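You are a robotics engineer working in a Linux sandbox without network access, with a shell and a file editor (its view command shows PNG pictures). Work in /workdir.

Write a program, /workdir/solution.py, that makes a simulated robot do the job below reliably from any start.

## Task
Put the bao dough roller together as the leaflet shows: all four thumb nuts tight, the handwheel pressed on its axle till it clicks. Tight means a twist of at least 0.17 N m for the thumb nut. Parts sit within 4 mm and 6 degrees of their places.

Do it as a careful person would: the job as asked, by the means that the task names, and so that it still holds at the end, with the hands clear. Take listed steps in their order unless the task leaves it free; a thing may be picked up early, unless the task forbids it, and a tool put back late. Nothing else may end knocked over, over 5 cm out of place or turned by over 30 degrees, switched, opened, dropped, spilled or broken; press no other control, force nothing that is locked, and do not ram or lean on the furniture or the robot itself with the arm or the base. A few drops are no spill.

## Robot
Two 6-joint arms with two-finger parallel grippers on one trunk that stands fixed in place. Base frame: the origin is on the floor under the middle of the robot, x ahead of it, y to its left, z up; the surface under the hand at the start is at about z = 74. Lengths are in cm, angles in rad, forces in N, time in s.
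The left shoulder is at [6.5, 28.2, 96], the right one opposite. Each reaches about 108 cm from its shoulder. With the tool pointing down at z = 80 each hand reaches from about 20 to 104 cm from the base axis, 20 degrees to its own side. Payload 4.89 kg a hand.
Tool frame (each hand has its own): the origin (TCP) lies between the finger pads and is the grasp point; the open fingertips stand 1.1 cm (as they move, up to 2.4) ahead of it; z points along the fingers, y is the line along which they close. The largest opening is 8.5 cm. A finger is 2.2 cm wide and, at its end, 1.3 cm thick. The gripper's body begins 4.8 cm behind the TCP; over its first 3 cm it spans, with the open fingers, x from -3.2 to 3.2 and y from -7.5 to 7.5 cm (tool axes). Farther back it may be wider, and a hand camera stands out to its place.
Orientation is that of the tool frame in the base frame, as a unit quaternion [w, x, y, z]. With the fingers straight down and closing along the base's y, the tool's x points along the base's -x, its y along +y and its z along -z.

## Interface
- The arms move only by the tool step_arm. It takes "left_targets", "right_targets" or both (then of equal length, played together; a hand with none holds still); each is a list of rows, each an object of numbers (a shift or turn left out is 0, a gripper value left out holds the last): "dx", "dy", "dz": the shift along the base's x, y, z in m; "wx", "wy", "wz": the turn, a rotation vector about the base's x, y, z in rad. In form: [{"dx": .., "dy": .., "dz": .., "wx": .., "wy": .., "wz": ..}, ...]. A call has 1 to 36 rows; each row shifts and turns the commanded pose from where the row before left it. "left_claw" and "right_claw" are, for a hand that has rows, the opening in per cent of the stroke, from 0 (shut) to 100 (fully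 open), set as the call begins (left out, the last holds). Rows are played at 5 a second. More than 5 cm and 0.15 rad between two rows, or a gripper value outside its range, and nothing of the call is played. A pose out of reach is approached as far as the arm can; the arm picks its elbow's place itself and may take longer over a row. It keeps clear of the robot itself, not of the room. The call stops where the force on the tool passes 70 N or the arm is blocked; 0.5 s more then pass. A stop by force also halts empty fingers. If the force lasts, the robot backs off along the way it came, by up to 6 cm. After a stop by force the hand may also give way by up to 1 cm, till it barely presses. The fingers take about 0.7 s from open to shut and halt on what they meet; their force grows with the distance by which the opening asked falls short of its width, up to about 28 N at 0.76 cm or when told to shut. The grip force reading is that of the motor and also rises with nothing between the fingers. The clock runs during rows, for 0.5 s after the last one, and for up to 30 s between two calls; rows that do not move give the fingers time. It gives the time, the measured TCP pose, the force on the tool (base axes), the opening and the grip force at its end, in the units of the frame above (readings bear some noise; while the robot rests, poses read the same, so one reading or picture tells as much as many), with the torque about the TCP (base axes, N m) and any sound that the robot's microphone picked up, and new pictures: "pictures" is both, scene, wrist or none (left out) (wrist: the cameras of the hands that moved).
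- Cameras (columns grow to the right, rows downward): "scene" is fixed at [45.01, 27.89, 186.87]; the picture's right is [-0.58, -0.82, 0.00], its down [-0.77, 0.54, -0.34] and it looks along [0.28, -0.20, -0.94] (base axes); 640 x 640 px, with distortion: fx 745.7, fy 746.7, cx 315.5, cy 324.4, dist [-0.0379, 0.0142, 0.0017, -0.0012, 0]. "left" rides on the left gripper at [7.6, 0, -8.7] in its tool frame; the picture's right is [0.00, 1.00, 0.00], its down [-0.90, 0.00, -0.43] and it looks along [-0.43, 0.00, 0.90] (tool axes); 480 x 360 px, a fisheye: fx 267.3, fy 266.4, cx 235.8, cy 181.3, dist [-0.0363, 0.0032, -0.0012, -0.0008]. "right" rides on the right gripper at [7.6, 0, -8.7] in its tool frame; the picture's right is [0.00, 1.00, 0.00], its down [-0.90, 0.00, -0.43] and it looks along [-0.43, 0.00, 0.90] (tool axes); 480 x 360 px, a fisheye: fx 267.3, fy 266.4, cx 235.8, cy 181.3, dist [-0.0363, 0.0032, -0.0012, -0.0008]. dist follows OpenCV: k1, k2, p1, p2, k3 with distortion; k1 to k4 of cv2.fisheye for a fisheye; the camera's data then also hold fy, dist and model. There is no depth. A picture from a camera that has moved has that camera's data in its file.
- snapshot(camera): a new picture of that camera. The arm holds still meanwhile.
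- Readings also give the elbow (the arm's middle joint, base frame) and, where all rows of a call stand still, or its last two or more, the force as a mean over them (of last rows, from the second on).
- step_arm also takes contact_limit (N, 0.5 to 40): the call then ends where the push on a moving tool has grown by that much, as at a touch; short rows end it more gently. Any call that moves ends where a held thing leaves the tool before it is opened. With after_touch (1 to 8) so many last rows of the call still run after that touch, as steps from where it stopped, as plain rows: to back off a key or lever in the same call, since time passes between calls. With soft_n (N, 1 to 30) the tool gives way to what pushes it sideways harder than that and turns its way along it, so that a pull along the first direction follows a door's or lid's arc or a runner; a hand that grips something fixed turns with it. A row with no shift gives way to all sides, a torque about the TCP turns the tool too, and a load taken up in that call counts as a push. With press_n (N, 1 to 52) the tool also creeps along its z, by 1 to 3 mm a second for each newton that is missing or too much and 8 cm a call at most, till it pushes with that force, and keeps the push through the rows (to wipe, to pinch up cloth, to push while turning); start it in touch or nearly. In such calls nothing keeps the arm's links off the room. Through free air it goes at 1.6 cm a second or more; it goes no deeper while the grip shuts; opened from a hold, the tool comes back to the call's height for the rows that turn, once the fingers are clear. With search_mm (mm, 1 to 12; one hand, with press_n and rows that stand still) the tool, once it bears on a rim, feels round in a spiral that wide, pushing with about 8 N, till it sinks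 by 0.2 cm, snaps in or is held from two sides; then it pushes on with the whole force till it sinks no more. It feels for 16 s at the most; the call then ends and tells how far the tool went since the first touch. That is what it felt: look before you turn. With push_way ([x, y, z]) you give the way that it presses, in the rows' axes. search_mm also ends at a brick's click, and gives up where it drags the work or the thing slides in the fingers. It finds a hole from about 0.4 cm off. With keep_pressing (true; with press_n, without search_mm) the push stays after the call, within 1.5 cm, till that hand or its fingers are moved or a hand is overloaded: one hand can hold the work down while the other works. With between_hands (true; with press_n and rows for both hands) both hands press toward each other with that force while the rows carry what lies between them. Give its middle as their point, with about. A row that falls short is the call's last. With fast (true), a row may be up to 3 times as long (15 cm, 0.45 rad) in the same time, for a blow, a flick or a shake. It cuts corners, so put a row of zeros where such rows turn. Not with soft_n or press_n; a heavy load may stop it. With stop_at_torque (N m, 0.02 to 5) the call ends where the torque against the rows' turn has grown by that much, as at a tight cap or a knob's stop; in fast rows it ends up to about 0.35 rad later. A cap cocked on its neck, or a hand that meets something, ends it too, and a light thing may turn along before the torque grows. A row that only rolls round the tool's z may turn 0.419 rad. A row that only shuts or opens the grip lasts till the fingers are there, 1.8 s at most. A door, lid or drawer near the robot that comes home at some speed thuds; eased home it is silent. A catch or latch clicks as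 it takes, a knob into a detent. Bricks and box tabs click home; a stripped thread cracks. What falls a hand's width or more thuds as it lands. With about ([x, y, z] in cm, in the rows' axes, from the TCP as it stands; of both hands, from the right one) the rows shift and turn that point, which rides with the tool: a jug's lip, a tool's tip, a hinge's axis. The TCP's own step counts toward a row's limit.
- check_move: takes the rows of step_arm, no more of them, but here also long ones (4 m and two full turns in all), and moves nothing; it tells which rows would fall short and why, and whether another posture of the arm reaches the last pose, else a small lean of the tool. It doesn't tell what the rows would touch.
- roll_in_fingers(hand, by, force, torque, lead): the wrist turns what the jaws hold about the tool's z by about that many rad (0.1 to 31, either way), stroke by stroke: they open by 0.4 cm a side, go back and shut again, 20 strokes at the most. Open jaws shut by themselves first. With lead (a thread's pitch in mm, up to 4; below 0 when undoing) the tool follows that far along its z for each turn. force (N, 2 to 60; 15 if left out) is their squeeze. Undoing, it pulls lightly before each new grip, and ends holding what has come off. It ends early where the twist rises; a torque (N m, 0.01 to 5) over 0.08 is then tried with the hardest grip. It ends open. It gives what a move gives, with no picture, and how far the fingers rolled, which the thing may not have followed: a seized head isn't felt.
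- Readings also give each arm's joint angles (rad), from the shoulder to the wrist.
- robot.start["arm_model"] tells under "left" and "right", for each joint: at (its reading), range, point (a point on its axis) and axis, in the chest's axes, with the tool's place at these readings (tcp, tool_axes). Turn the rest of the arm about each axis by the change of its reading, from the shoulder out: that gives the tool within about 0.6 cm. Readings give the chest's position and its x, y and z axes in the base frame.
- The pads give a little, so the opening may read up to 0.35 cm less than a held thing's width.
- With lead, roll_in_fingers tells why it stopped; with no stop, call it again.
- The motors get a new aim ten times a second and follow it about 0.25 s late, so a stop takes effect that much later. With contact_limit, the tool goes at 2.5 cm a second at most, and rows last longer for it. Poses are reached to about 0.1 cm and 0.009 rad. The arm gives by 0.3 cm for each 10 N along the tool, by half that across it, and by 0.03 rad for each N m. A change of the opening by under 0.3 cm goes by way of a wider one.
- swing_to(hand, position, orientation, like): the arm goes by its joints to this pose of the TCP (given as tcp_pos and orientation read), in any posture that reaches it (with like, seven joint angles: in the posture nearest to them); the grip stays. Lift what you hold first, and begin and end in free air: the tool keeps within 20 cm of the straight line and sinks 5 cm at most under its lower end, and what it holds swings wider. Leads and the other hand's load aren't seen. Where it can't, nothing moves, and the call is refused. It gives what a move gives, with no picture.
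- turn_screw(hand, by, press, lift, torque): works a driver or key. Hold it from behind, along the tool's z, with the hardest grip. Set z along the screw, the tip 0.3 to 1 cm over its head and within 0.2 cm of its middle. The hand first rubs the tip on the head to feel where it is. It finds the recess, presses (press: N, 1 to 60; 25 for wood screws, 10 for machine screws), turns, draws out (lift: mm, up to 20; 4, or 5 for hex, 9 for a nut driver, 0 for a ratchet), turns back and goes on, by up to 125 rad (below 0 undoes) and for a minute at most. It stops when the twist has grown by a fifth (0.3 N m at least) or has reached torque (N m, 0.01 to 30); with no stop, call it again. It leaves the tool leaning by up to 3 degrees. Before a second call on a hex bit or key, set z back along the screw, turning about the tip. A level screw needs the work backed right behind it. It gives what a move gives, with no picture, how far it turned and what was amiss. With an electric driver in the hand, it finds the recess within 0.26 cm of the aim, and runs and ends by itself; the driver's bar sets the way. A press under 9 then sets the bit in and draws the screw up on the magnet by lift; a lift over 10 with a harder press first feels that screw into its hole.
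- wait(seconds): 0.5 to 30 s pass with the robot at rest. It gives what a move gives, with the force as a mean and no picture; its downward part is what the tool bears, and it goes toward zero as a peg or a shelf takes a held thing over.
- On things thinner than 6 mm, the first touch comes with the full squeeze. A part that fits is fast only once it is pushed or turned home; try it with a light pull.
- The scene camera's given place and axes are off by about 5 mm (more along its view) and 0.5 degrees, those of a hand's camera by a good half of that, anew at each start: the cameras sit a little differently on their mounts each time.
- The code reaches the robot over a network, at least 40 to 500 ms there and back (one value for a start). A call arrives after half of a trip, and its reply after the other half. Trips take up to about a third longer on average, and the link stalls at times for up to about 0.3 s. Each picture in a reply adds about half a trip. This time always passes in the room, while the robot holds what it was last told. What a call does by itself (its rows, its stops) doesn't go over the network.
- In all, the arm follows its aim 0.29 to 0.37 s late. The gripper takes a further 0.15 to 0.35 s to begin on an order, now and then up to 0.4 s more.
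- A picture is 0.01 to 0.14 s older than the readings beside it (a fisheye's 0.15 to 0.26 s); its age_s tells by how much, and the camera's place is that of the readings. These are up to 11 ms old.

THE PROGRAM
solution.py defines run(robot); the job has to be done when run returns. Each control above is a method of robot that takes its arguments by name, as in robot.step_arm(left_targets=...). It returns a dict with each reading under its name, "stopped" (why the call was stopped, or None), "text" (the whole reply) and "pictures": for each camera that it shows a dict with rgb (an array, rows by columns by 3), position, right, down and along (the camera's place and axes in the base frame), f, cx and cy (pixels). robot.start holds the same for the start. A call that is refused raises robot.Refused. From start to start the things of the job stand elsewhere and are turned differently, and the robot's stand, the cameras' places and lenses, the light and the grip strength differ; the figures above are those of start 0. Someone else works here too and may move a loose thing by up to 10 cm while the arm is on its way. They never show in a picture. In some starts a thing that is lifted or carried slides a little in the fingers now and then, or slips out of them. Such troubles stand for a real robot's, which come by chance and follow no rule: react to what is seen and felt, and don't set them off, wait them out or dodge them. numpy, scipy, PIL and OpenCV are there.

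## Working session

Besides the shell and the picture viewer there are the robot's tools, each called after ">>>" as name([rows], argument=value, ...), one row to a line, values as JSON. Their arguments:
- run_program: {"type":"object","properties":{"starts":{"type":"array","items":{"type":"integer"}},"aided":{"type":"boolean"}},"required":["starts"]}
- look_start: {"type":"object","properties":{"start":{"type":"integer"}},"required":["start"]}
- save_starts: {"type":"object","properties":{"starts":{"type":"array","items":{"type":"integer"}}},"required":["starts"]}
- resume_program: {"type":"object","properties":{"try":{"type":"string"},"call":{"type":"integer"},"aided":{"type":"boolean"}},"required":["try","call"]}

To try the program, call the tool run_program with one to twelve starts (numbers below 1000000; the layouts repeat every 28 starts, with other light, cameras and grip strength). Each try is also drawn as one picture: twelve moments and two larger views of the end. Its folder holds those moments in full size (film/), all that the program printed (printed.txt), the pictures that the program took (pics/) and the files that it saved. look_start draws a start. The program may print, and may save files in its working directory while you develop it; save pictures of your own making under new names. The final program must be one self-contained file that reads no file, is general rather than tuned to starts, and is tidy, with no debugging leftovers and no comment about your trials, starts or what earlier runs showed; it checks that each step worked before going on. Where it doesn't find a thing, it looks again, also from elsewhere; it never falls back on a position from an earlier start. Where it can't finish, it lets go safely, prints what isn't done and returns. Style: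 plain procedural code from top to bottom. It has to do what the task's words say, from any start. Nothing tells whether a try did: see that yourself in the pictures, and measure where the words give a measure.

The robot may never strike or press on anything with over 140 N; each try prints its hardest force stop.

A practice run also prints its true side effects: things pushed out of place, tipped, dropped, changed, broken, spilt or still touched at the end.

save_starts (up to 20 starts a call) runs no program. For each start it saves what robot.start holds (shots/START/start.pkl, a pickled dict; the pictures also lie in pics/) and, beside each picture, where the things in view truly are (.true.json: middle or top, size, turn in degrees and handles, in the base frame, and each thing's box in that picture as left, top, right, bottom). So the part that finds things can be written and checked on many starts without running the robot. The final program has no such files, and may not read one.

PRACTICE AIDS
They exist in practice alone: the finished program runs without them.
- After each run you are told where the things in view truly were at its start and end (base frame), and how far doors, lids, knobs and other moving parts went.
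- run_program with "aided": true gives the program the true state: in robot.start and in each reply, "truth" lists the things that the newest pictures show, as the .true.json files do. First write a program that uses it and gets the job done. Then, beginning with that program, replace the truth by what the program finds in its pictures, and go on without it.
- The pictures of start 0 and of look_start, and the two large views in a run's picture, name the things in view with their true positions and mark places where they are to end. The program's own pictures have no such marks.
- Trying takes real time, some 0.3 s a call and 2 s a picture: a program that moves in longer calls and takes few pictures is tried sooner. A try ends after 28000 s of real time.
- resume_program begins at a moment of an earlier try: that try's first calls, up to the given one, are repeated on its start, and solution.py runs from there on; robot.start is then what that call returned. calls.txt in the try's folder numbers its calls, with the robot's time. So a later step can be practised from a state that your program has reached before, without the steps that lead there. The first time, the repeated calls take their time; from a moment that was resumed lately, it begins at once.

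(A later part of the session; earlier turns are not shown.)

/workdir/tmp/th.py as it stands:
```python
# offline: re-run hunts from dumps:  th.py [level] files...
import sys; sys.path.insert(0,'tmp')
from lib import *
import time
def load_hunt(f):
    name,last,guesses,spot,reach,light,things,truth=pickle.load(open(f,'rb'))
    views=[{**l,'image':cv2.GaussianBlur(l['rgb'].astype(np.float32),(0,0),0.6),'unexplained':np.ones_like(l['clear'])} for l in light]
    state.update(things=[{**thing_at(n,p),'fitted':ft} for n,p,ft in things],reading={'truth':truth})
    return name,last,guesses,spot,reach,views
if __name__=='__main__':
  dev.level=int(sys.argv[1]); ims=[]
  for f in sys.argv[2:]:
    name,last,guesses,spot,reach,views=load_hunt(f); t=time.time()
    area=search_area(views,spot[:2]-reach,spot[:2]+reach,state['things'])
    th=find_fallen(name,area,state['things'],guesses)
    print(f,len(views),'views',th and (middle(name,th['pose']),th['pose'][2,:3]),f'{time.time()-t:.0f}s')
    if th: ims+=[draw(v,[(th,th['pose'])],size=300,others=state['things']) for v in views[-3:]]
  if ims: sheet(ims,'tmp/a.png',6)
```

>>> run_program(starts=[43,46,47,49,51,52], aided=true)

```text
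start 43: the program ran to its end; ended at 2406 s after 570 calls; force stops 0; side effects: none; picture: runs/030_start43/film.png
truly, at the start (base frame, cm): brass block middle [59.8, 11.3, 75.3], turned -17.0 degrees; brass block middle [84.9, 38.3, 75.3], turned 65.0 degrees; white block middle [72.1, 19.8, 76.0], turned 17.0 degrees; white block middle [74.3, 36.0, 76.0], turned 160.0 degrees; black block middle [62.2, 35.5, 75.2], turned -68.0 degrees; black block middle [66.8, 20.0, 75.2], turned -16.0 degrees; wooden roller middle [61.9, -23.9, 76.3], turned -10.0 degrees; steel roller middle [68.2, -26.2, 76.3], turned -10.0 degrees; finger guard middle [79.5, -18.5, 75.0], turned 104.0 degrees; feed shelf middle [95.5, 28.3, 75.0], turned -166.0 degrees; dough tray middle [93.9, 6.0, 75.1], turned 88.0 degrees; thumb nut middle [90.5, -17.4, 74.7], turned 109.0 degrees; thumb nut middle [70.7, -13.0, 74.7], turned -168.0 degrees; thumb nut middle [96.3, -6.9, 74.7], turned 106.0 degrees; thumb nut middle [87.6, -23.2, 74.7], turned -151.0 degrees; handwheel middle [81.4, -36.2, 76.1], turned 9.0 degrees
truly, at the end (base frame, cm): brass block middle [74.5, 9.0, 76.1], turned -90.0 degrees; brass block middle [74.5, -5.0, 76.1], turned 90.0 degrees; white block middle [74.5, 9.0, 79.4], turned 90.0 degrees; white block middle [74.4, -5.0, 79.4], turned 90.0 degrees; black block middle [74.4, -5.0, 82.6], turned -88.0 degrees; black block middle [74.5, 9.0, 82.6], turned -90.0 degrees; wooden roller middle [74.5, 2.1, 77.4], turned 180.0 degrees; steel roller middle [74.4, 0.8, 81.4], turned 0.0 degrees; finger guard middle [75.0, -2.7, 85.6], turned 101.0 degrees; feed shelf middle [67.4, 2.1, 79.6], turned -90.0 degrees; dough tray middle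 [82.0, 2.0, 75.9], turned 90.0 degrees; thumb nut middle [90.5, -17.4, 74.7], turned 109.0 degrees; thumb nut middle [70.7, -13.0, 74.7], turned -168.0 degrees; thumb nut middle [96.3, -6.9, 74.7], turned 106.0 degrees; thumb nut middle [87.6, -23.2, 74.7], turned -151.0 degrees; handwheel middle [81.4, -36.2, 76.1], turned 9.0 degrees
test drop
the brass block is not where it should be
test drop
test drop
test drop
no finger guard is to be seen
no finger guard is to be seen
no finger guard is to be seen
no finger guard is to be seen
no finger guard is to be seen
no finger guard is to be seen
Not fitted: finger guard, thumb nut, thumb nut, thumb nut, thumb nut, handwheel

start 46: the program ran to its end; ended at 3149 s after 709 calls; force stops 0; side effects: none; picture: runs/030_start46/film.png
truly, at the start (base frame, cm): brass block middle [68.5, 21.7, 75.3], turned 87.0 degrees; brass block middle [77.4, 22.6, 75.3], turned -147.0 degrees; white block middle [60.6, 22.7, 76.0], turned -142.0 degrees; white block middle [86.8, 43.9, 76.0], turned 109.0 degrees; black block middle [71.2, 35.6, 75.2], turned -12.0 degrees; black block middle [78.6, 33.4, 75.2], turned -115.0 degrees; wooden roller middle [61.2, -20.7, 76.3], turned -2.0 degrees; steel roller middle [67.8, -22.1, 76.3], turned -2.0 degrees; finger guard middle [78.9, -15.9, 75.0], turned -113.0 degrees; feed shelf middle [92.2, 28.5, 75.0], turned 28.0 degrees; dough tray middle [97.3, 7.0, 75.1], turned -91.0 degrees; thumb nut middle [89.9, 4.6, 74.7], turned 60.0 degrees; thumb nut middle [87.4, -28.1, 74.7], turned -169.0 degrees; thumb nut middle [61.8, -2.8, 74.7], turned 162.0 degrees; thumb nut middle [91.8, -15.4, 74.7], turned -143.0 degrees; handwheel middle [92.1, -7.4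, 76.1], turned 66.0 degrees
truly, at the end (base frame, cm): brass block middle [74.5, 0.0, 76.1], turned 90.0 degrees; brass block middle [74.6, 13.9, 76.1], turned -90.0 degrees; white block middle [74.5, 14.0, 79.4], turned -90.0 degrees; white block middle [74.5, -0.1, 79.4], turned 90.0 degrees; black block middle [74.5, 0.0, 82.6], turned -90.0 degrees; black block middle [74.5, 14.0, 82.6], turned -90.0 degrees; wooden roller middle [74.5, 7.1, 77.4], turned 180.0 degrees; steel roller middle [74.5, 5.9, 81.4], turned 0.0 degrees; finger guard middle [74.5, 7.0, 84.8], turned 90.0 degrees; feed shelf middle [67.3, 6.9, 79.6], turned 90.0 degrees; dough tray middle [82.0, 7.0, 75.9], turned -89.0 degrees; thumb nut middle [76.9, 14.0, 84.9], turned 62.0 degrees; thumb nut middle [76.9, 0.0, 84.9], turned 154.0 degrees; thumb nut middle [72.1, 14.0, 84.9], turned 120.0 degrees; thumb nut middle [72.1, 0.0, 84.9], turned -166.0 degrees; handwheel middle [74.6, -4.2, 81.4], turned 179.0 degrees
test drop
the left hand was stopped: stopped in row 9 (left hand): the held thing left the tool; the commanded pose is now the measured one
test drop
test drop
the black block is not where it should be
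test drop
test drop
test drop
test drop
The roller is put together.

start 47: the program ran to its end; ended at 4075 s after 943 calls; force stops 0; side effects: none; picture: runs/030_start47/film.png
truly, at the start (base frame, cm): brass block middle [64.4, 8.9, 75.3], turned 149.0 degrees; brass block middle [73.2, 31.2, 75.3], turned 111.0 degrees; white block middle [64.1, 18.5, 76.0], turned -64.0 degrees; white block middle [82.9, 44.9, 76.0], turned -29.0 degrees; black block middle [86.4, 24.4, 75.2], turned 141.0 degrees; black block middle [63.6, 29.6, 75.2], turned 121.0 degrees; wooden roller middle [70.0, -15.3, 76.3], turned -24.0 degrees; steel roller middle [75.6, -19.1, 76.3], turned -24.0 degrees; finger guard middle [96.0, -34.9, 75.0], turned 37.0 degrees; feed shelf middle [91.2, 35.8, 75.0], turned -90.0 degrees; dough tray middle [97.4, 21.8, 75.1], turned 14.0 degrees; thumb nut middle [90.7, -8.5, 74.7], turned 20.0 degrees; thumb nut middle [74.2, 23.6, 74.7], turned -27.0 degrees; thumb nut middle [93.8, -19.0, 74.7], turned 15.0 degrees; thumb nut middle [77.8, -34.7, 74.7], turned -166.0 degrees; handwheel middle [102.2, -17.6, 76.1], turned 89.0 degrees
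truly, at the end (base frame, cm): brass block middle [79.5, 14.0, 76.1], turned 90.0 degrees; brass block middle [79.5, 0.0, 76.1], turned 89.0 degrees; white block middle [79.5, 14.0, 79.4], turned -90.0 degrees; white block middle [79.5, 0.0, 79.4], turned -90.0 degrees; black block middle [79.6, 14.0, 82.6], turned -90.0 degrees; black block middle [79.5, 0.0, 82.6], turned 90.0 degrees; wooden roller middle [79.5, 7.0, 77.4], turned 0.0 degrees; steel roller middle [79.5, 5.9, 81.4], turned 0.0 degrees; finger guard middle [90.9, -25.9, 75.8], turned 91.0 degrees; feed shelf middle [72.4, 7.1, 79.6], turned -90.0 degrees; dough tray middle [87.0, 7.1, 75.9], turned 90.0 degrees; thumb nut middle [90.7, -8.5, 74.7], turned 20.0 degrees; thumb nut middle [74.2, 23.6, 74.7], turned -27.0 degrees; thumb nut middle [94.2, -18.4, 74.7], turned 17.0 degrees; thumb nut middle [77.8, -34.7, 74.7], turned -166.0 degrees; handwheel middle [102.2, -17.6, 76.1], turned 89.0 degrees
the dough tray is not where it should be
test drop
test drop
test drop
test drop
the finger guard does not stand up
the finger guard does not stand up
the finger guard does not stand up
the finger guard does not stand up
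the finger guard does not stand up
the finger guard does not stand up
Not fitted: finger guard, thumb nut, thumb nut, thumb nut, thumb nut, handwheel

start 49: the program ran to its end; ended at 2094 s after 411 calls; force stops 0; side effects: none; picture: runs/030_start49/film.png
truly, at the start (base frame, cm): brass block middle [60.4, -9.2, 75.3], turned 102.0 degrees; brass block middle [68.6, 37.2, 75.3], turned 44.0 degrees; white block middle [74.3, 25.3, 76.0], turned -21.0 degrees; white block middle [79.2, 36.0, 76.0], turned 139.0 degrees; black block middle [67.0, 48.2, 75.2], turned 126.0 degrees; black block middle [64.9, 26.5, 75.2], turned -136.0 degrees; wooden roller middle [64.6, -22.6, 76.3], turned -7.0 degrees; steel roller middle [71.0, -24.6, 76.3], turned -7.0 degrees; finger guard middle [85.4, -15.0, 75.0], turned -102.0 degrees; feed shelf middle [93.5, 37.4, 75.0], turned -179.0 degrees; dough tray middle [91.1, 21.5, 75.1], turned -7.0 degrees; thumb nut middle [95.5, -32.3, 74.7], turned 76.0 degrees; thumb nut middle [92.1, 8.1, 74.7], turned -54.0 degrees; thumb nut middle [90.8, 0.5, 74.7], turned -95.0 degrees; thumb nut middle [96.7, -18.3, 74.7], turned 142.0 degrees; handwheel middle [86.9, -30.9, 76.1], turned 56.0 degrees
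truly, at the end (base frame, cm): brass block middle [60.4, -9.2, 75.3], turned 102.0 degrees; brass block middle [68.6, 37.2, 75.3], turned 44.0 degrees; white block middle [74.3, 25.3, 76.0], turned -21.0 degrees; white block middle [79.2, 36.0, 76.0], turned 139.0 degrees; black block middle [67.0, 48.2, 75.2], turned 126.0 degrees; black block middle [64.9, 26.5, 75.2], turned -136.0 degrees; wooden roller middle [64.6, -22.6, 76.3], turned -7.0 degrees; steel roller middle [71.0, -24.6, 76.3], turned -7.0 degrees; finger guard middle [85.4, -15.0, 75.0], turned -102.0 degrees; feed shelf middle [71.0, 8.9, 80.9], turned 121.0 degrees; dough tray middle [82.0, 7.0, 75.9], turned -90.0 degrees; thumb nut middle [95.5, -32.3, 74.7], turned 76.0 degrees; thumb nut middle [92.1, 8.1, 74.7], turned -54.0 degrees; thumb nut middle [90.8, 0.5, 74.7], turned -95.0 degrees; thumb nut middle [96.7, -18.3, 74.7], turned 142.0 degrees; handwheel middle [86.9, -30.9, 76.1], turned 56.0 degrees
the dough tray does not go in
test drop
test drop
no feed shelf is to be seen
no feed shelf is to be seen
no feed shelf is to be seen
no feed shelf is to be seen
no feed shelf is to be seen
no feed shelf is to be seen
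Not fitted: feed shelf, brass block, brass block, wooden roller, white block, white block, steel roller, black block, black block, finger guard, thumb nut, thumb nut, thumb nut, thumb nut, handwheel

start 51: the program ran to its end; ended at 4462 s after 994 calls; force stops 0; side effects: dr nut0 on the floor; picture: runs/030_start51/film.png
truly, at the start (base frame, cm): brass block middle [69.2, 9.8, 75.3], turned -31.0 degrees; brass block middle [79.3, -21.4, 75.3], turned -125.0 degrees; white block middle [71.0, 26.1, 76.0], turned 25.0 degrees; white block middle [60.7, 31.8, 76.0], turned 64.0 degrees; black block middle [59.9, 3.3, 75.2], turned 159.0 degrees; black block middle [75.7, 32.5, 75.2], turned 100.0 degrees; wooden roller middle [66.8, -36.2, 76.3], turned -12.0 degrees; steel roller middle [73.0, -38.8, 76.3], turned -12.0 degrees; finger guard middle [107.0, -38.8, 75.0], turned -55.0 degrees; feed shelf middle [83.9, 18.5, 75.0], turned 93.0 degrees; dough tray middle [96.1, 1.5, 75.1], turned 110.0 degrees; thumb nut middle [58.2, -10.2, 74.7], turned -129.0 degrees; thumb nut middle [86.1, -34.9, 74.7], turned -74.0 degrees; thumb nut middle [95.9, -32.3, 74.7], turned 42.0 degrees; thumb nut middle [92.8, -16.4, 74.7], turned 105.0 degrees; handwheel middle [91.9, -50.7, 76.1], turned -50.0 degrees
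truly, at the end (base frame, cm): brass block middle [74.4, -0.9, 76.1], turned -90.0 degrees; brass block middle [74.4, -14.9, 76.1], turned -90.0 degrees; white block middle [74.5, -1.0, 79.4], turned -90.0 degrees; white block middle [74.6, -14.9, 79.4], turned 90.0 degrees; black block middle [74.5, -1.0, 82.6], turned -90.0 degrees; black block middle [74.5, -15.0, 82.6], turned 89.0 degrees; wooden roller middle [74.5, -7.9, 77.4], turned 180.0 degrees; steel roller middle [74.6, -9.2, 81.4], turned 0.0 degrees; finger guard middle [74.5, -8.0, 84.8], turned 90.0 degrees; feed shelf middle [67.5, -8.0, 79.6], turned 90.0 degrees; dough tray middle [82.0, -7.9, 75.9], turned 90.0 degrees; thumb nut middle [76.9, -1.0, 84.9], turned -107.0 degrees; thumb nut middle [72.1, -15.0, 84.9], turned 111.0 degrees; thumb nut middle [72.1, -1.0, 84.9], turned 65.0 degrees; handwheel middle [91.9, -50.7, 76.1], turned -50.0 degrees; wooden cradle middle [70.1, -36.9, 74.6], turned -102.0 degrees
test drop
test drop
test drop
test drop
the thumb nut is not where it should be
the thumb nut is not where it should be
the right hand was stopped: stopped in row 5 (right hand): the held thing left the tool; the commanded pose is now the measured one
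no thumb nut is to be seen
no thumb nut is to be seen
no thumb nut is to be seen
no thumb nut is to be seen
no thumb nut is to be seen
no thumb nut is to be seen
no thumb nut is to be seen
Not fitted: thumb nut, handwheel

start 52: the program ran to its end; ended at 1559 s after 326 calls; force stops 0; side effects: none; picture: runs/030_start52/film.png
truly, at the start (base frame, cm): brass block middle [64.4, 23.2, 75.3], turned -63.0 degrees; brass block middle [71.9, 43.8, 75.3], turned 155.0 degrees; white block middle [63.4, -2.6, 76.0], turned -140.0 degrees; white block middle [66.6, 11.5, 76.0], turned -24.0 degrees; black block middle [77.6, 35.5, 75.2], turned -156.0 degrees; black block middle [73.2, 25.7, 75.2], turned 99.0 degrees; wooden roller middle [66.2, -25.3, 76.3], turned -7.0 degrees; steel roller middle [72.6, -27.3, 76.3], turned -7.0 degrees; finger guard middle [83.5, -24.5, 75.0], turned -75.0 degrees; feed shelf middle [87.4, 23.7, 75.0], turned 49.0 degrees; dough tray middle [102.1, 11.8, 75.1], turned 97.0 degrees; thumb nut middle [101.1, -19.0, 74.7], turned 37.0 degrees; thumb nut middle [68.9, -12.0, 74.7], turned -171.0 degrees; thumb nut middle [95.2, 12.0, 74.7], turned -176.0 degrees; thumb nut middle [77.3, -12.4, 74.7], turned -117.0 degrees; handwheel middle [94.7, -14.3, 76.1], turned -80.0 degrees
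truly, at the end (base frame, cm): brass block middle [64.4, 23.2, 75.3], turned -63.0 degrees; brass block middle [71.9, 43.8, 75.3], turned 155.0 degrees; white block middle [63.4, -2.6, 76.0], turned -140.0 degrees; white block middle [66.6, 11.5, 76.0], turned -24.0 degrees; black block middle [77.6, 35.5, 75.2], turned -156.0 degrees; black block middle [73.2, 25.7, 75.2], turned 99.0 degrees; wooden roller middle [66.2, -25.3, 76.3], turned -7.0 degrees; steel roller middle [72.6, -27.3, 76.3], turned -7.0 degrees; finger guard middle [83.5, -24.5, 75.0], turned -75.0 degrees; feed shelf middle [79.1, 7.6, 78.4], turned 47.0 degrees; dough tray middle [87.0, 1.9, 75.9], turned -90.0 degrees; thumb nut middle [101.1, -19.0, 74.7], turned 37.0 degrees; thumb nut middle [68.9, -12.0, 74.7], turned -171.0 degrees; thumb nut middle [95.2, 12.0, 74.7], turned -176.0 degrees; thumb nut middle [77.3, -12.4, 74.7], turned -117.0 degrees; handwheel middle [94.7, -14.3, 76.1], turned -80.0 degrees
the dough tray is not where it should be
test drop
test drop
no feed shelf is to be seen
no feed shelf is to be seen
no feed shelf is to be seen
no feed shelf is to be seen
no feed shelf is to be seen
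no feed shelf is to be seen
Not fitted: feed shelf, brass block, brass block, wooden roller, white block, white block, steel roller, black block, black block, finger guard, thumb nut, thumb nut, thumb nut, thumb nut, handwheel
```

```bash
cd /workdir
for s in 43 49 52; do echo == $s; grep -E "DROPPED|TROUBLE|fallen|righting" runs/030_start$s/log.txt | cut -c1-170 | head -24; done
```

```text
== 43
[  187.7 c58] DROPPED feed shelf at [69.249  3.643 87.129] 16 18
[  187.7 c58] TROUBLE test drop
[  238.4 c73]     fallen feed shelf [67.14   2.196 75.5  ] up [-0.011  0.073 -0.997] 0.74 err [ 0.04 -0.    0.1 ] tilt 176
[  286.5 c76]     fallen feed shelf [67.124  2.206 75.506] up [-0.003  0.074 -0.997] 0.73 err [0.02 0.01 0.11] tilt 176
[  286.5 c76]   plan righting left tilt 0 width 7.2 gap 8.5 drop 0 seat [85.    24.966 79.796] up [-0.    -0.966  0.259] cost 4.5
[  357.2 c93]     fallen feed shelf [85.084 29.572 75.071] up [0.009 0.004 1.   ] 0.76 err [-0.02 -0.03  0.07] tilt 0
[  389.8 c96]     fallen feed shelf [85.091 29.578 74.988] up [ 0.006 -0.002  1.   ] 0.69 err [-0.01 -0.02 -0.01] tilt 0
[  446.6 c117] TROUBLE the brass block is not where it should be
[  500.2 c131]     fallen brass block [57.344 20.897 75.425] up [-0.013  0.008  1.   ] 0.8 err [ 0.04 -0.    0.13] tilt 0
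[  530.0 c134]     fallen brass block [57.334 20.903 75.411] up [-0.002 -0.002  1.   ] 0.79 err [0.03 0.   0.11] tilt 0
[  747.1 c221] DROPPED white block at [74.351 26.871 76.46 ] 4 19
[  747.1 c221] TROUBLE test drop
[  800.9 c236]     fallen white block [74.218 33.939 76.072] up [-0.01  -0.035  0.999] 0.65 err [-0.08  0.04  0.07] tilt 0
[  831.6 c239]     fallen white block [74.273 33.878 76.072] up [ 0. -0.  1.] 0.69 err [-0.03 -0.02  0.07] tilt 0
[  954.8 c288] DROPPED black block at [70.637 14.54  84.89 ] 5 11
[  954.8 c288] TROUBLE test drop
[ 1004.7 c303]     fallen black block [68.263 17.991 75.288] up [-0.003  0.011  1.   ] 0.8 err [ 0.06 -0.01  0.09] tilt 0
[ 1032.0 c306]     fallen black block [68.277 17.964 75.288] up [-0.006  0.02   1.   ] 0.81 err [ 0.08 -0.04  0.09] tilt 0
[ 1142.0 c353] DROPPED finger guard at [74.68   1.959 87.53 ] 11 12
[ 1142.0 c353] TROUBLE test drop
[ 1194.3 c369]     fallen finger guard [74.392  2.06  75.652] up [-0.015 -0.     1.   ] 0.54 err [-0.6   4.76 -9.88] tilt 22
[ 1231.7 c372]     fallen finger guard [74.252  1.612 89.229] up [ 0.571  0.756 -0.32 ] 0.17 err [0.01 4.37 3.37] tilt 22
[ 1268.5 c381]     fallen finger guard [97.588 -4.194 81.106] up [-0.027 -0.831  0.556] 0.48 err [23.25 -1.49 -4.05] tilt 22
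[ 1311.3 c384]     fallen finger guard [ 98.72  -17.866  80.296] up [ 0.954  0.299 -0.011] 0.17 err [ 23.29 -15.84  -5.31] tilt 22
== 49
[  181.7 c61] TROUBLE the dough tray does not go in
[  249.6 c83]     fallen dough tray [91.18  21.645 74.874] up [-0.081  0.002  0.997] 0.57 err [ 0.08  0.03 -0.25] tilt 0
[  284.0 c86]     fallen dough tray [91.152 21.624 75.002] up [-0.012 -0.011  1.   ] 0.56 err [ 0.05  0.02 -0.11] tilt 0
[  318.8 c96] DROPPED dough tray at [83.675  9.641 77.18 ] 9 12
[  318.8 c96] TROUBLE test drop
[  373.0 c111]     fallen dough tray [88.051 14.912 75.71 ] up [ 0.212 -0.006  0.977] 0.71 err [ 0.02 -0.   -0.02] tilt 10
[  398.7 c114]     fallen dough tray [88.023 14.934 75.806] up [-0.202 -0.013  0.979] 0.65 err [-0.01  0.02  0.07] tilt 10
[  398.7 c114]   plan righting left tilt 0 width 6.6 gap 8.4 drop 0 seat [91.   24.   73.95] up [ 0. -0.  1.] cost 0.34
[  454.0 c130]     fallen dough tray [91.301 23.962 74.863] up [ 0.02  -0.003  1.   ] 0.6 err [ 0.1   0.06 -0.25] tilt 0
[  486.7 c133]     fallen dough tray [91.29  23.974 74.907] up [-0.017  0.001  1.   ] 0.56 err [ 0.09  0.07 -0.21] tilt 0
[  564.2 c161] DROPPED feed shelf at [67.42   6.993 87.016] 14 15
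[  564.2 c161] TROUBLE test drop
[  615.0 c176]     fallen feed shelf [56.803  6.186 79.476] up [0.005 0.849 0.529] 0.59 err [-14.2   -2.71  -1.42] tilt 52
[  661.8 c179]     fallen feed shelf [56.799  6.195 79.47 ] up [0.008 0.849 0.529] 0.36 err [-14.2   -2.71  -1.43] tilt 52
[  705.4 c188]     fallen feed shelf [54.529 -0.445 78.315] up [-0.982  0.036  0.185] 0.55 err [-16.47  -9.35  -2.58] tilt 52
[  747.6 c191]     fallen feed shelf [54.689  3.655 80.988] up [-0.394 -0.909  0.134] 0.48 err [-16.31  -5.24   0.09] tilt 52
[  778.9 c195]     fallen feed shelf [54.702  4.082 80.881] up [0.406 0.903 0.14 ] 0.4 err [-16.3   -4.82  -0.02] tilt 52
[  817.5 c204]     fallen feed shelf [54.98   8.292 78.136] up [-0.948  0.001  0.319] 0.51 err [-16.02  -0.61  -2.76] tilt 52
[  864.4 c208]     fallen feed shelf [54.523 -0.922 79.885] up [-0.013  0.99   0.143] 0.52 err [-16.48  -9.82  -1.02] tilt 52
[  902.7 c212]     fallen feed shelf [54.777 -2.213 81.542] up [ 0.423 -0.895  0.139] 0.42 err [-16.22 -11.11   0.64] tilt 52
[  902.7 c212] TROUBLE no feed shelf is to be seen
[  983.1 c233]     fallen feed shelf [56.512  1.792 77.88 ] up [-0.982  0.049 -0.181] 0.53 err [-14.49  -7.11  -3.02] tilt 52
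[ 1029.9 c237]     fallen feed shelf [55.201 -3.536 81.232] up [-0.358  0.911  0.206] 0.51 err [-15.8  -12.44   0.33] tilt 52
[ 1068.9 c241]     fallen feed shelf [54.861 -6.719 80.785] up [-0.334  0.927  0.169] 0.33 err [-16.14 -15.62  -0.12] tilt 52
== 52
[  103.2 c20] TROUBLE the dough tray is not where it should be
[  153.9 c34]     fallen dough tray [100.617   5.609  75.187] up [0.019 0.018 1.   ] 0.74 err [-0.09  0.01  0.07] tilt 0
[  184.4 c37]     fallen dough tray [100.65   5.62  75.16] up [-0.018 -0.013  1.   ] 0.7 err [-0.05  0.02  0.05] tilt 0
[  246.9 c60] DROPPED dough tray at [85.485  4.056 86.84 ] 14 16
[  246.9 c60] TROUBLE test drop
[  295.3 c75]     fallen dough tray [89.066 17.725 76.614] up [0.317 0.019 0.948] 0.66 err [ 0.02 -0.04  0.07] tilt 20
[  327.2 c78]     fallen dough tray [89.095 17.754 76.55 ] up [-0.319 -0.056  0.946] 0.69 err [ 0.05 -0.02  0.  ] tilt 20
[  327.2 c78]   plan righting left tilt 0 width 0.3 gap 2.1 drop 0 seat [91.   40.   73.95] up [-0.  0.  1.] cost 1.09
[  379.5 c94]     fallen dough tray [90.941 39.973 74.946] up [ 0.014 -0.004  1.   ] 0.66 err [ 0.04  0.07 -0.17] tilt 0
[  405.2 c97]     fallen dough tray [90.934 39.954 75.01 ] up [0.013 0.009 1.   ] 0.63 err [ 0.04  0.06 -0.1 ] tilt 0
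[  470.6 c125] DROPPED feed shelf at [73.569  3.942 86.949] 11 13
[  470.6 c125] TROUBLE test drop
[  516.4 c140]     fallen feed shelf [59.006  4.707 79.938] up [ 0.036 -0.996  0.085] 0.64 err [-20.09  -2.89   1.54] tilt 90
[  562.2 c143]     fallen feed shelf [59.009  4.729 79.942] up [-0.044  0.995  0.085] 0.41 err [-20.09  -2.87   1.54] tilt 90
[  603.5 c152]     fallen feed shelf [104.461 -10.224  77.145] up [ 0.76   0.019 -0.65 ] 0.44 err [ 25.36 -17.82  -1.26] tilt 90
[  661.8 c162]     fallen feed shelf [105.27   -0.78   77.809] up [-0.724  0.037  0.689] 0.34 err [26.17 -8.38 -0.59] tilt 90
[  661.8 c162] TROUBLE no feed shelf is to be seen
[  747.5 c182]     fallen feed shelf [65.923  2.032 80.218] up [-0.029 -0.967 -0.254] 0.5 err [-13.18  -5.57   1.82] tilt 90
[  793.4 c186]     fallen feed shelf [57.413  4.666 79.815] up [ 0.012 -0.977 -0.215] 0.36 err [-21.69  -2.93   1.41] tilt 90
[  845.6 c195]     fallen feed shelf [106.309   1.421  77.841] up [-0.711 -0.025  0.703] 0.52 err [27.21 -6.18 -0.56] tilt 90
[  892.7 c199]     fallen feed shelf [107.542   1.57   78.234] up [-0.844  0.016  0.536] 0.0 err [28.44 -6.03 -0.17] tilt 90
[  892.7 c199] TROUBLE no feed shelf is to be seen
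[  963.7 c218]     fallen feed shelf [65.937 -1.121 80.035] up [ 0.008 -0.967 -0.255] 0.43 err [-13.16  -8.72   1.64] tilt 90
[ 1022.4 c228]     fallen feed shelf [59.285 26.894 77.985] up [-0.983 -0.082  0.167] 0.37 err [-19.81  19.29  -0.41] tilt 90
```

```bash
cd /workdir; grep -n -E "STEP thumb|DROPPED|TROUBLE|fallen|righting" runs/030_start51/log.txt | cut -c1-200 | head -60
```

```text
43:[  197.1 c60] DROPPED feed shelf at [71.222 -1.861 86.961] 10 14
44:[  197.1 c60] TROUBLE test drop
47:[  243.8 c74]     fallen feed shelf [60.873  2.959 75.161] up [-0.023 -0.008 -1.   ] 0.77 err [-0.03  0.06  0.16] tilt 180
48:[  291.9 c78]     fallen feed shelf [60.868  2.97  75.064] up [ 0.002  0.001 -1.   ] 0.69 err [-0.03  0.07  0.06] tilt 180
49:[  320.5 c81]     fallen black block [54.503 -6.912 77.413] up [ 0.893 -0.307 -0.329] 0.49 err [ -5.   -11.01   2.61] tilt 90
50:[  346.4 c85]     fallen black block [54.548 -6.869 77.543] up [-0.905 -0.269  0.329] 0.29 err [ -4.95 -10.97   2.74] tilt 90
51:[  381.2 c95]     fallen black block [107.08  -21.116  77.344] up [-0.694  0.01   0.72 ] 0.66 err [ 47.58 -25.22   2.54] tilt 90
52:[  424.4 c98]     fallen black block [110.967 -28.106  87.139] up [-0.741 -0.642  0.197] 0.71 err [ 51.47 -32.21  12.34] tilt 90
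53:[  446.2 c101]     fallen black block [110.88  -28.103  87.097] up [ 0.752 -0.629 -0.198] 0.33 err [ 51.38 -32.2   12.3 ] tilt 90
54:[  481.3 c111]     fallen black block [107.131 -19.966  77.223] up [0.683 0.146 0.716] 0.52 err [ 47.63 -24.07   2.42] tilt 90
55:[  527.6 c114]     fallen black block [110.411 -28.916  88.408] up [ 0.667  0.291 -0.686] 0.59 err [ 50.91 -33.02  13.61] tilt 90
56:[  552.5 c117]     fallen black block [110.432 -28.809  88.39 ] up [-0.657 -0.312 -0.686] 0.27 err [ 50.93 -32.91  13.59] tilt 90
58:[  552.5 c117]   plan righting left tilt 0 width 7.2 gap 8.5 drop 0 seat [83.    14.924 79.543] up [0.    0.924 0.383] cost 4.23
65:[  609.5 c134]     fallen feed shelf [82.964 18.746 74.845] up [-0.029  0.015  0.999] 0.76 err [-0.04 -0.05 -0.15] tilt 0
66:[  657.8 c137]     fallen feed shelf [82.986 18.754 74.926] up [-0.017  0.001  1.   ] 0.69 err [-0.01 -0.05 -0.07] tilt 0
112:[  868.7 c223] DROPPED white block at [74.26   1.112 87.63 ] 12 14
113:[  868.7 c223] TROUBLE test drop
114:[  914.8 c237]     fallen white block [74.36   9.765 74.839] up [-0.001  1.    -0.012] 0.76 err [-0.04 -0.04  0.04] tilt 90
115:[  939.4 c240]     fallen white block [74.378  9.76  74.838] up [ 0.001  1.    -0.008] 0.69 err [-0.02 -0.04  0.04] tilt 90
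116:[  972.2 c249]     fallen black block [59.456  4.077 74.877] up [-0.013 -1.     0.006] 0.74 err [-0.04 -0.02  0.08] tilt 90
117:[ 1018.7 c253]     fallen black block [59.464  4.062 74.846] up [ 0.005 -1.    -0.005] 0.8 err [-0.04 -0.04  0.05] tilt 90
118:[ 1044.3 c256]     fallen black block [59.467  4.06  74.834] up [ 0.003  1.    -0.009] 0.79 err [-0.03 -0.04  0.03] tilt 90
120:[ 1044.3 c256]   plan righting left tilt 0 width 6.6 gap 8.4 drop 0 seat [73. 12. 74.] up [0. 0. 1.] cost 1.4
127:[ 1109.4 c273]     fallen white block [72.996 11.987 76.027] up [0.002 0.005 1.   ] 0.83 err [-0.   -0.01  0.03] tilt 0
128:[ 1137.4 c276]     fallen white block [73.005 11.983 76.043] up [0.002 0.006 1.   ] 0.81 err [ 0.01 -0.02  0.04] tilt 0
168:[ 1308.2 c346]   plan righting left tilt 0 width 6.6 gap 8.4 drop 0 seat [65.111 12.111 74.104] up [0.    0.131 0.991] cost 1.73
175:[ 1360.6 c363]     fallen black block [65.126 12.012 75.183] up [ 0.006 -0.003  1.   ] 0.87 err [ 0.03  0.01 -0.02] tilt 0
176:[ 1387.6 c366]     fallen black block [65.112 12.018 75.248] up [ 0.004 -0.007  1.   ] 0.83 err [0.01 0.02 0.05] tilt 0
210:[ 1529.6 c426] DROPPED finger guard at [ 86.453 -19.295  82.125] 12 20
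211:[ 1529.6 c426] TROUBLE test drop
212:[ 1580.2 c441]     fallen finger guard [ 91.133 -23.959  75.476] up [ 0.241 -0.004  0.971] 0.72 err [-0.05 -0.02  0.15] tilt 12
213:[ 1620.1 c444]     fallen finger guard [ 91.147 -23.952  75.479] up [ 0.229 -0.001  0.973] 0.73 err [-0.02 -0.02  0.13] tilt 12
215:[ 1620.1 c444]   plan righting right tilt 0 width 5.0 gap 6.8 drop 0 seat [75. 12. 74.] up [0. 0. 1.] cost 0.73
222:[ 1681.7 c461]     fallen finger guard [74.889 11.974 74.995] up [-0.005  0.001  1.   ] 0.81 err [-0.01 -0.03  0.05] tilt 0
223:[ 1730.2 c464]     fallen finger guard [74.9   11.975 74.983] up [0.002 0.    1.   ] 0.79 err [ 0.   -0.02  0.04] tilt 0
233:[ 1781.8 c482] STEP thumb nut [ 58.175 -10.22   74.   ]
239:[ 1807.9 c493] DROPPED thumb nut at [67.384 -4.025 87.06 ] 6 10
240:[ 1807.9 c493] TROUBLE test drop
241:[ 1856.7 c508]     fallen thumb nut [67.382 -4.03  78.14 ] up [0.002 0.002 1.   ] 0.0 err [-25.32  12.27   3.46] tilt 0
242:[ 1891.3 c518]     fallen thumb nut [ 92.711 -16.322  74.972] up [-0.017  0.165 -0.986] 0.68 err [-0.01 -0.02  0.26] tilt 0
243:[ 1929.3 c521]     fallen thumb nut [ 92.86  -16.444  74.64 ] up [-0.117 -0.165  0.979] 0 err [ 0.18 -0.16 -0.05] tilt 0
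244:[ 1964.2 c531]     fallen thumb nut [ 95.873 -32.268  74.837] up [ 0.037  0.879 -0.475] 0.69 err [-0.04 -0.    0.18] tilt 0
245:[ 2010.5 c534]     fallen thumb nut [ 95.776 -32.765  75.794] up [-0.    -0.001 -1.   ] 0.65 err [-0.13 -0.46  1.07] tilt 0
246:[ 2033.3 c537]     fallen thumb nut [ 95.773 -32.652  75.747] up [-0.005  0.008  1.   ] 0.65 err [-0.13 -0.35  1.07] tilt 0
247:[ 2033.3 c537] STEP thumb nut [ 95.771 -32.66   75.066]
248:[ 2033.3 c537]   plan righting right tilt 0 width 2.2 gap 4.0 drop 0 seat [74.89  12.004 74.123] up [0.113 0.065 0.991] cost 0.96
251:[ 2049.7 c540] TROUBLE the thumb nut is not where it should be
252:[ 2101.5 c554]     fallen thumb nut [ 86.126 -34.866  76.067] up [ 0.022  0.006 -1.   ] 0.95 err [0.03 0.03 1.35] tilt 0
253:[ 2122.8 c557]     fallen thumb nut [ 86.143 -34.853  75.947] up [-0.002  0.012 -1.   ] 0.55 err [0.05 0.05 1.23] tilt 0
254:[ 2122.8 c557] STEP thumb nut [ 86.151 -34.847  76.628]
255:[ 2122.8 c557]   plan righting right tilt 0 width 2.2 gap 4.0 drop 0 seat [90.516 11.521 75.227] up [-0.859  0.496 -0.131] cost 10.03
257:[ 2137.5 c559] TROUBLE the thumb nut is not where it should be
258:[ 2185.2 c573]     fallen thumb nut [ 86.12  -34.648  75.982] up [0.003 0.015 1.   ] 0.4 err [0.02 0.25 1.3 ] tilt 0
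259:[ 2221.7 c583]     fallen thumb nut [ 92.706 -16.362  74.888] up [-0.021 -0.159 -0.987] 0.69 err [-0.   -0.05  0.18] tilt 0
260:[ 2260.4 c586]     fallen thumb nut [ 92.663 -16.966  76.235] up [-0.016  0.013 -1.   ] 0.37 err [-0.04 -0.67  1.52] tilt 0
261:[ 2295.9 c596]     fallen thumb nut [ 95.914 -32.264  74.861] up [ 0.004 -1.     0.019] 0 err [ 0.02 -0.01  0.16] tilt 0
262:[ 2295.9 c596] STEP thumb nut [ 92.715 -16.358  74.   ]
276:[ 2371.8 c616] TROUBLE the right hand was stopped: stopped in row 5 (right hand): the held thing left the tool; the commanded pose is now the measured one
277:[ 2422.9 c631]     fallen thumb nut [ 79.151 -21.167  74.686] up [-0.025  0.013  1.   ] 0.71 err [0.04 0.03 0.  ] tilt 0
278:[ 2442.9 c634]     fallen thumb nut [ 79.152 -21.188  74.774] up [ 0.022 -0.039  0.999] 0.76 err [0.06 0.01 0.09] tilt 0
```

```bash
cd /workdir; cat tmp/hv.py; grep -h -B6 -E "TROUBLE.*(left the tool|slipped)" runs/02[5-9]*/log.txt runs/03*/log.txt | grep -E "gap |TROUBLE|STOP|carry" | cut -c1-190 | tail -50; ls runs/030_start{43,49,52}/h*.pkl | tr '\n' ' '
```

```text
import sys; sys.path.insert(0,'tmp')
from th import *
ims=[]
for f in sys.argv[1:]:
    *_,views=load_hunt(f)
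    ims+=[draw(v,[],s=1,crop=False) for v in views[-3:]]
sheet(ims,'tmp/b.png',3)
[  140.0 c37]     gap 6.59 30.6 [0.5, 0.4, -0.1]
[  144.6 c39]     STOP [14.979 -2.067 -0.05 ] [0.2, 1.0, 0.2] [-0.12, -0.04, 0.03] 3.63 stopped in row 13 (left hand): the held thing left the tool; the commanded pose is now the measured on
[  144.6 c39] TROUBLE the left hand was stopped: stopped in row 13 (left hand): the held thing left the tool; the commanded pose is now the measured one
[  223.9 c72]   plan direct left tilt 0 width 1.6 gap 3.4 drop 2.4 seat [74.509  0.018 74.8  ] up [-0. -0.  1.] cost -0.0
[  235.7 c78]     gap 1.62 28.3 [-0.5, 0.1, 0.8]
[  239.0 c79]     STOP [-0.013 -0.058  0.07 ] [0.1, -0.2, -0.7] [0.01, -0.01, 0.01] 0.01 stopped in row 7 (left hand): the held thing left the tool; the commanded pose is now the measured on
[  239.0 c79] TROUBLE the left hand was stopped: stopped in row 7 (left hand): the held thing left the tool; the commanded pose is now the measured one
[  324.6 c97]   plan righting left tilt 0 width 6.6 gap 8.4 drop 0 seat [81. 30. 74.] up [-0. -0.  1.] cost 1.42
[  357.5 c103]     gap 6.6 28.8 [0.2, 0.8, -0.3]
[  361.3 c104]     STOP [0.093 0.065 0.034] [0.2, 0.1, 0.5] [-0.02, -0.02, 0.01] 0.0 stopped in row 8 (left hand): the held thing left the tool; the commanded pose is now the measured one
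[  361.3 c104] TROUBLE the left hand was stopped: stopped in row 8 (left hand): the held thing left the tool; the commanded pose is now the measured one
[ 1265.1 c358]   plan halfway right tilt 8 width 2.2 gap 4.0 drop 0 seat [79. -8. 74.] up [0. 0. 1.] cost 0.56
[ 1288.1 c365]     gap 2.15 29.2 [0.5, 0.5, 0.4]
[ 1291.2 c366]     carry 10 heights [6. 6. 6. 6.]
[ 1291.9 c367]     STOP [-2.232 -9.1   -0.666] [1.0, 0.5, -0.1] [-0.01, 0.0, 0.0] 0.0 stopped in row 1 (right hand): the held thing left the tool; the commanded pose is now the measured one
[ 1291.9 c367] TROUBLE the right hand was stopped: stopped in row 1 (right hand): the held thing left the tool; the commanded pose is now the measured one
[ 1370.3 c385]   plan halfway right tilt 0 width 2.2 gap 4.0 drop 0 seat [79. -8. 74.] up [0. 0. 1.] cost 0.0
[ 1395.0 c391]     gap 2.13 28.8 [0.7, 0.1, 0.0]
[ 1398.0 c392]     carry 5 heights [6. 6.]
[ 1398.8 c393]     STOP [-6.549 -1.161 -0.75 ] [0.4, -1.4, -1.0] [0.04, 0.05, 0.02] 0.0 stopped in row 2 (right hand): the held thing left the tool; the commanded pose is now the measured on
[ 1398.8 c393] TROUBLE the right hand was stopped: stopped in row 2 (right hand): the held thing left the tool; the commanded pose is now the measured one
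[ 2564.6 c543]   plan righting left tilt 0 width 2.2 gap 4.0 drop 0 seat [73.    28.004 73.95 ] up [-0. -0.  1.] cost 0.96
[ 2589.0 c549]     gap 2.19 28.7 [-1.6, 0.1, 0.8]
[ 2590.7 c550]     STOP [-0.026  0.151  1.114] [0.8, 0.7, -0.1] [-0.02, 0.03, 0.0] 0.0 stopped in row 4 (left hand): the held thing left the tool; the commanded pose is now the measured one
[ 2590.7 c550] TROUBLE the left hand was stopped: stopped in row 4 (left hand): the held thing left the tool; the commanded pose is now the measured one
[ 2658.9 c568]   plan righting left tilt 0 width 2.2 gap 3.4 drop 0 seat [73.091 28.004 74.087] up [-0.113 -0.065  0.991] cost 0.93
[ 2687.6 c574]     gap 2.23 28.6 [-0.7, 1.8, 0.5]
[ 2689.6 c575]     STOP [-0.023 -0.019  0.726] [-0.2, 0.2, -0.5] [-0.03, 0.04, 0.0] 0.01 stopped in row 4 (left hand): the held thing left the tool; the commanded pose is now the measured on
[ 2689.6 c575] TROUBLE the left hand was stopped: stopped in row 4 (left hand): the held thing left the tool; the commanded pose is now the measured one
[ 2760.4 c593]   plan righting left tilt 0 width 2.2 gap 2.9 drop 0 seat [73.091 27.996 74.087] up [0.113 0.065 0.991] cost 0.94
[ 2790.9 c599]     gap 2.19 28.8 [-1.6, 2.0, 0.0]
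[ 2792.8 c600]     STOP [-0.066 -0.076  0.725] [1.4, 0.5, 0.0] [0.0, 0.03, -0.02] 0.01 stopped in row 4 (left hand): the held thing left the tool; the commanded pose is now the measured one
[ 2792.8 c600] TROUBLE the left hand was stopped: stopped in row 4 (left hand): the held thing left the tool; the commanded pose is now the measured one
[ 2864.3 c618]   plan righting left tilt 0 width 2.2 gap 2.9 drop 0 seat [73.091 28.004 74.087] up [-0.113 -0.065  0.991] cost 0.92
[ 2893.9 c624]     gap 2.2 28.8 [0.2, 3.4, 0.9]
[ 2895.9 c625]     STOP [-0.038 -0.015  0.806] [0.0, -0.1, 0.7] [-0.02, 0.03, 0.0] 0.02 stopped in row 4 (left hand): the held thing left the tool; the commanded pose is now the measured one
[ 2895.9 c625] TROUBLE the left hand was stopped: stopped in row 4 (left hand): the held thing left the tool; the commanded pose is now the measured one
[ 2967.2 c643]   plan righting left tilt 0 width 2.2 gap 2.9 drop 0 seat [73.091 27.996 74.087] up [0.113 0.065 0.991] cost 0.93
[ 2996.6 c649]     gap 2.26 28.9 [-0.1, -0.7, 0.6]
[ 2998.6 c650]     STOP [-0.118  0.017  0.762] [0.4, -0.2, 0.1] [-0.04, 0.0, 0.0] 0.02 stopped in row 4 (left hand): the held thing left the tool; the commanded pose is now the measured one
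[ 2998.6 c650] TROUBLE the left hand was stopped: stopped in row 4 (left hand): the held thing left the tool; the commanded pose is now the measured one
[  364.1 c112]   plan direct left tilt 0 width 1.6 gap 3.4 drop 2.4 seat [74.537  0.003 74.799] up [-0. -0.  1.] cost -0.0
[  376.1 c118]     gap 1.58 22.6 [0.4, 0.4, -0.3]
[  380.1 c119]     carry 12 heights [ 7. 13. 13. 13.]
[  382.4 c120]     STOP [ 3.36 12.06  0.56] [-0.1, 0.8, 0.1] [-0.08, -0.04, -0.01] 0.01 heard: thud | stopped in row 9 (left hand): the held thing left the tool; the commanded pose is now th
[  382.4 c120] TROUBLE the left hand was stopped: stopped in row 9 (left hand): the held thing left the tool; the commanded pose is now the measured one
[ 2355.1 c609]   plan direct right tilt 0 width 2.2 gap 4.0 drop 0.0 seat [72.091 -0.96  84.2  ] up [0. 0. 1.] cost -0.01
[ 2369.6 c615]     gap 2.13 28.6 [1.0, 0.8, 0.2]
[ 2371.8 c616]     STOP [-0.086  0.097  9.101] [0.0, -0.2, 0.5] [-0.01, 0.01, 0.02] 0.0 stopped in row 5 (right hand): the held thing left the tool; the commanded pose is now the measured on
[ 2371.8 c616] TROUBLE the right hand was stopped: stopped in row 5 (right hand): the held thing left the tool; the commanded pose is now the measured one
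runs/030_start43/h0073.pkl runs/030_start43/h0076.pkl runs/030_start43/h0093.pkl runs/030_start43/h0096.pkl runs/030_start43/h0131.pkl runs/030_start43/h0134.pkl runs/030_start43/h0236.pkl runs/030_start43/h0239.pkl runs/030_start43/h0303.pkl runs/030_start43/h0306.pkl runs/030_start43/h0369.pkl runs/030_start43/h0372.pkl runs/030_start43/h0384.pkl runs/030_start43/h0418.pkl runs/030_start43/h0430.pkl runs/030_start43/h0454.pkl runs/030_start43/h0497.pkl runs/030_start43/h0522.pkl runs/030_start43/h0526.pkl runs/030_start43/h0559.pkl runs/030_start49/h0083.pkl runs/030_start49/h0086.pkl runs/030_start49/h0111.pkl runs/030_start49/h0114.pkl runs/030_start49/h0130.pkl runs/030_start49/h0133.pkl runs/030_start49/h0176.pkl runs/030_start49/h0179.pkl runs/030_start49/h0191.pkl runs/030_start49/h0195.pkl runs/030_start49/h0208.pkl runs/030_start49/h0212.pkl runs/030_start49/h0237.pkl runs/030_start49/h0241.pkl runs/030_start49/h0255.pkl runs/030_start49/h0277.pkl runs/030_start49/h0281.pkl runs/030_start49/h0344.pkl runs/030_start49/h0348.pkl runs/030_start49/h0362.pkl runs/030_start49/h0366.pkl runs/030_start49/h0391.pkl runs/030_start49/h0395.pkl runs/030_start49/h0409.pkl runs/030_start52/h0034.pkl runs/030_start52/h0037.pkl runs/030_start52/h0075.pkl runs/030_start52/h0078.pkl runs/030_start52/h0094.pkl runs/030_start52/h0097.pkl runs/030_start52/h0140.pkl runs/030_start52/h0143.pkl runs/030_start52/h0186.pkl runs/030_start52/h0199.pkl runs/030_start52/h0262.pkl runs/030_start52/h0325.pkl 
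```

```bash
cd /workdir; python3 tmp/hv.py runs/030_start43/h0369.pkl runs/030_start49/h0176.pkl runs/030_start52/h0140.pkl
```

```text
(no output)
```

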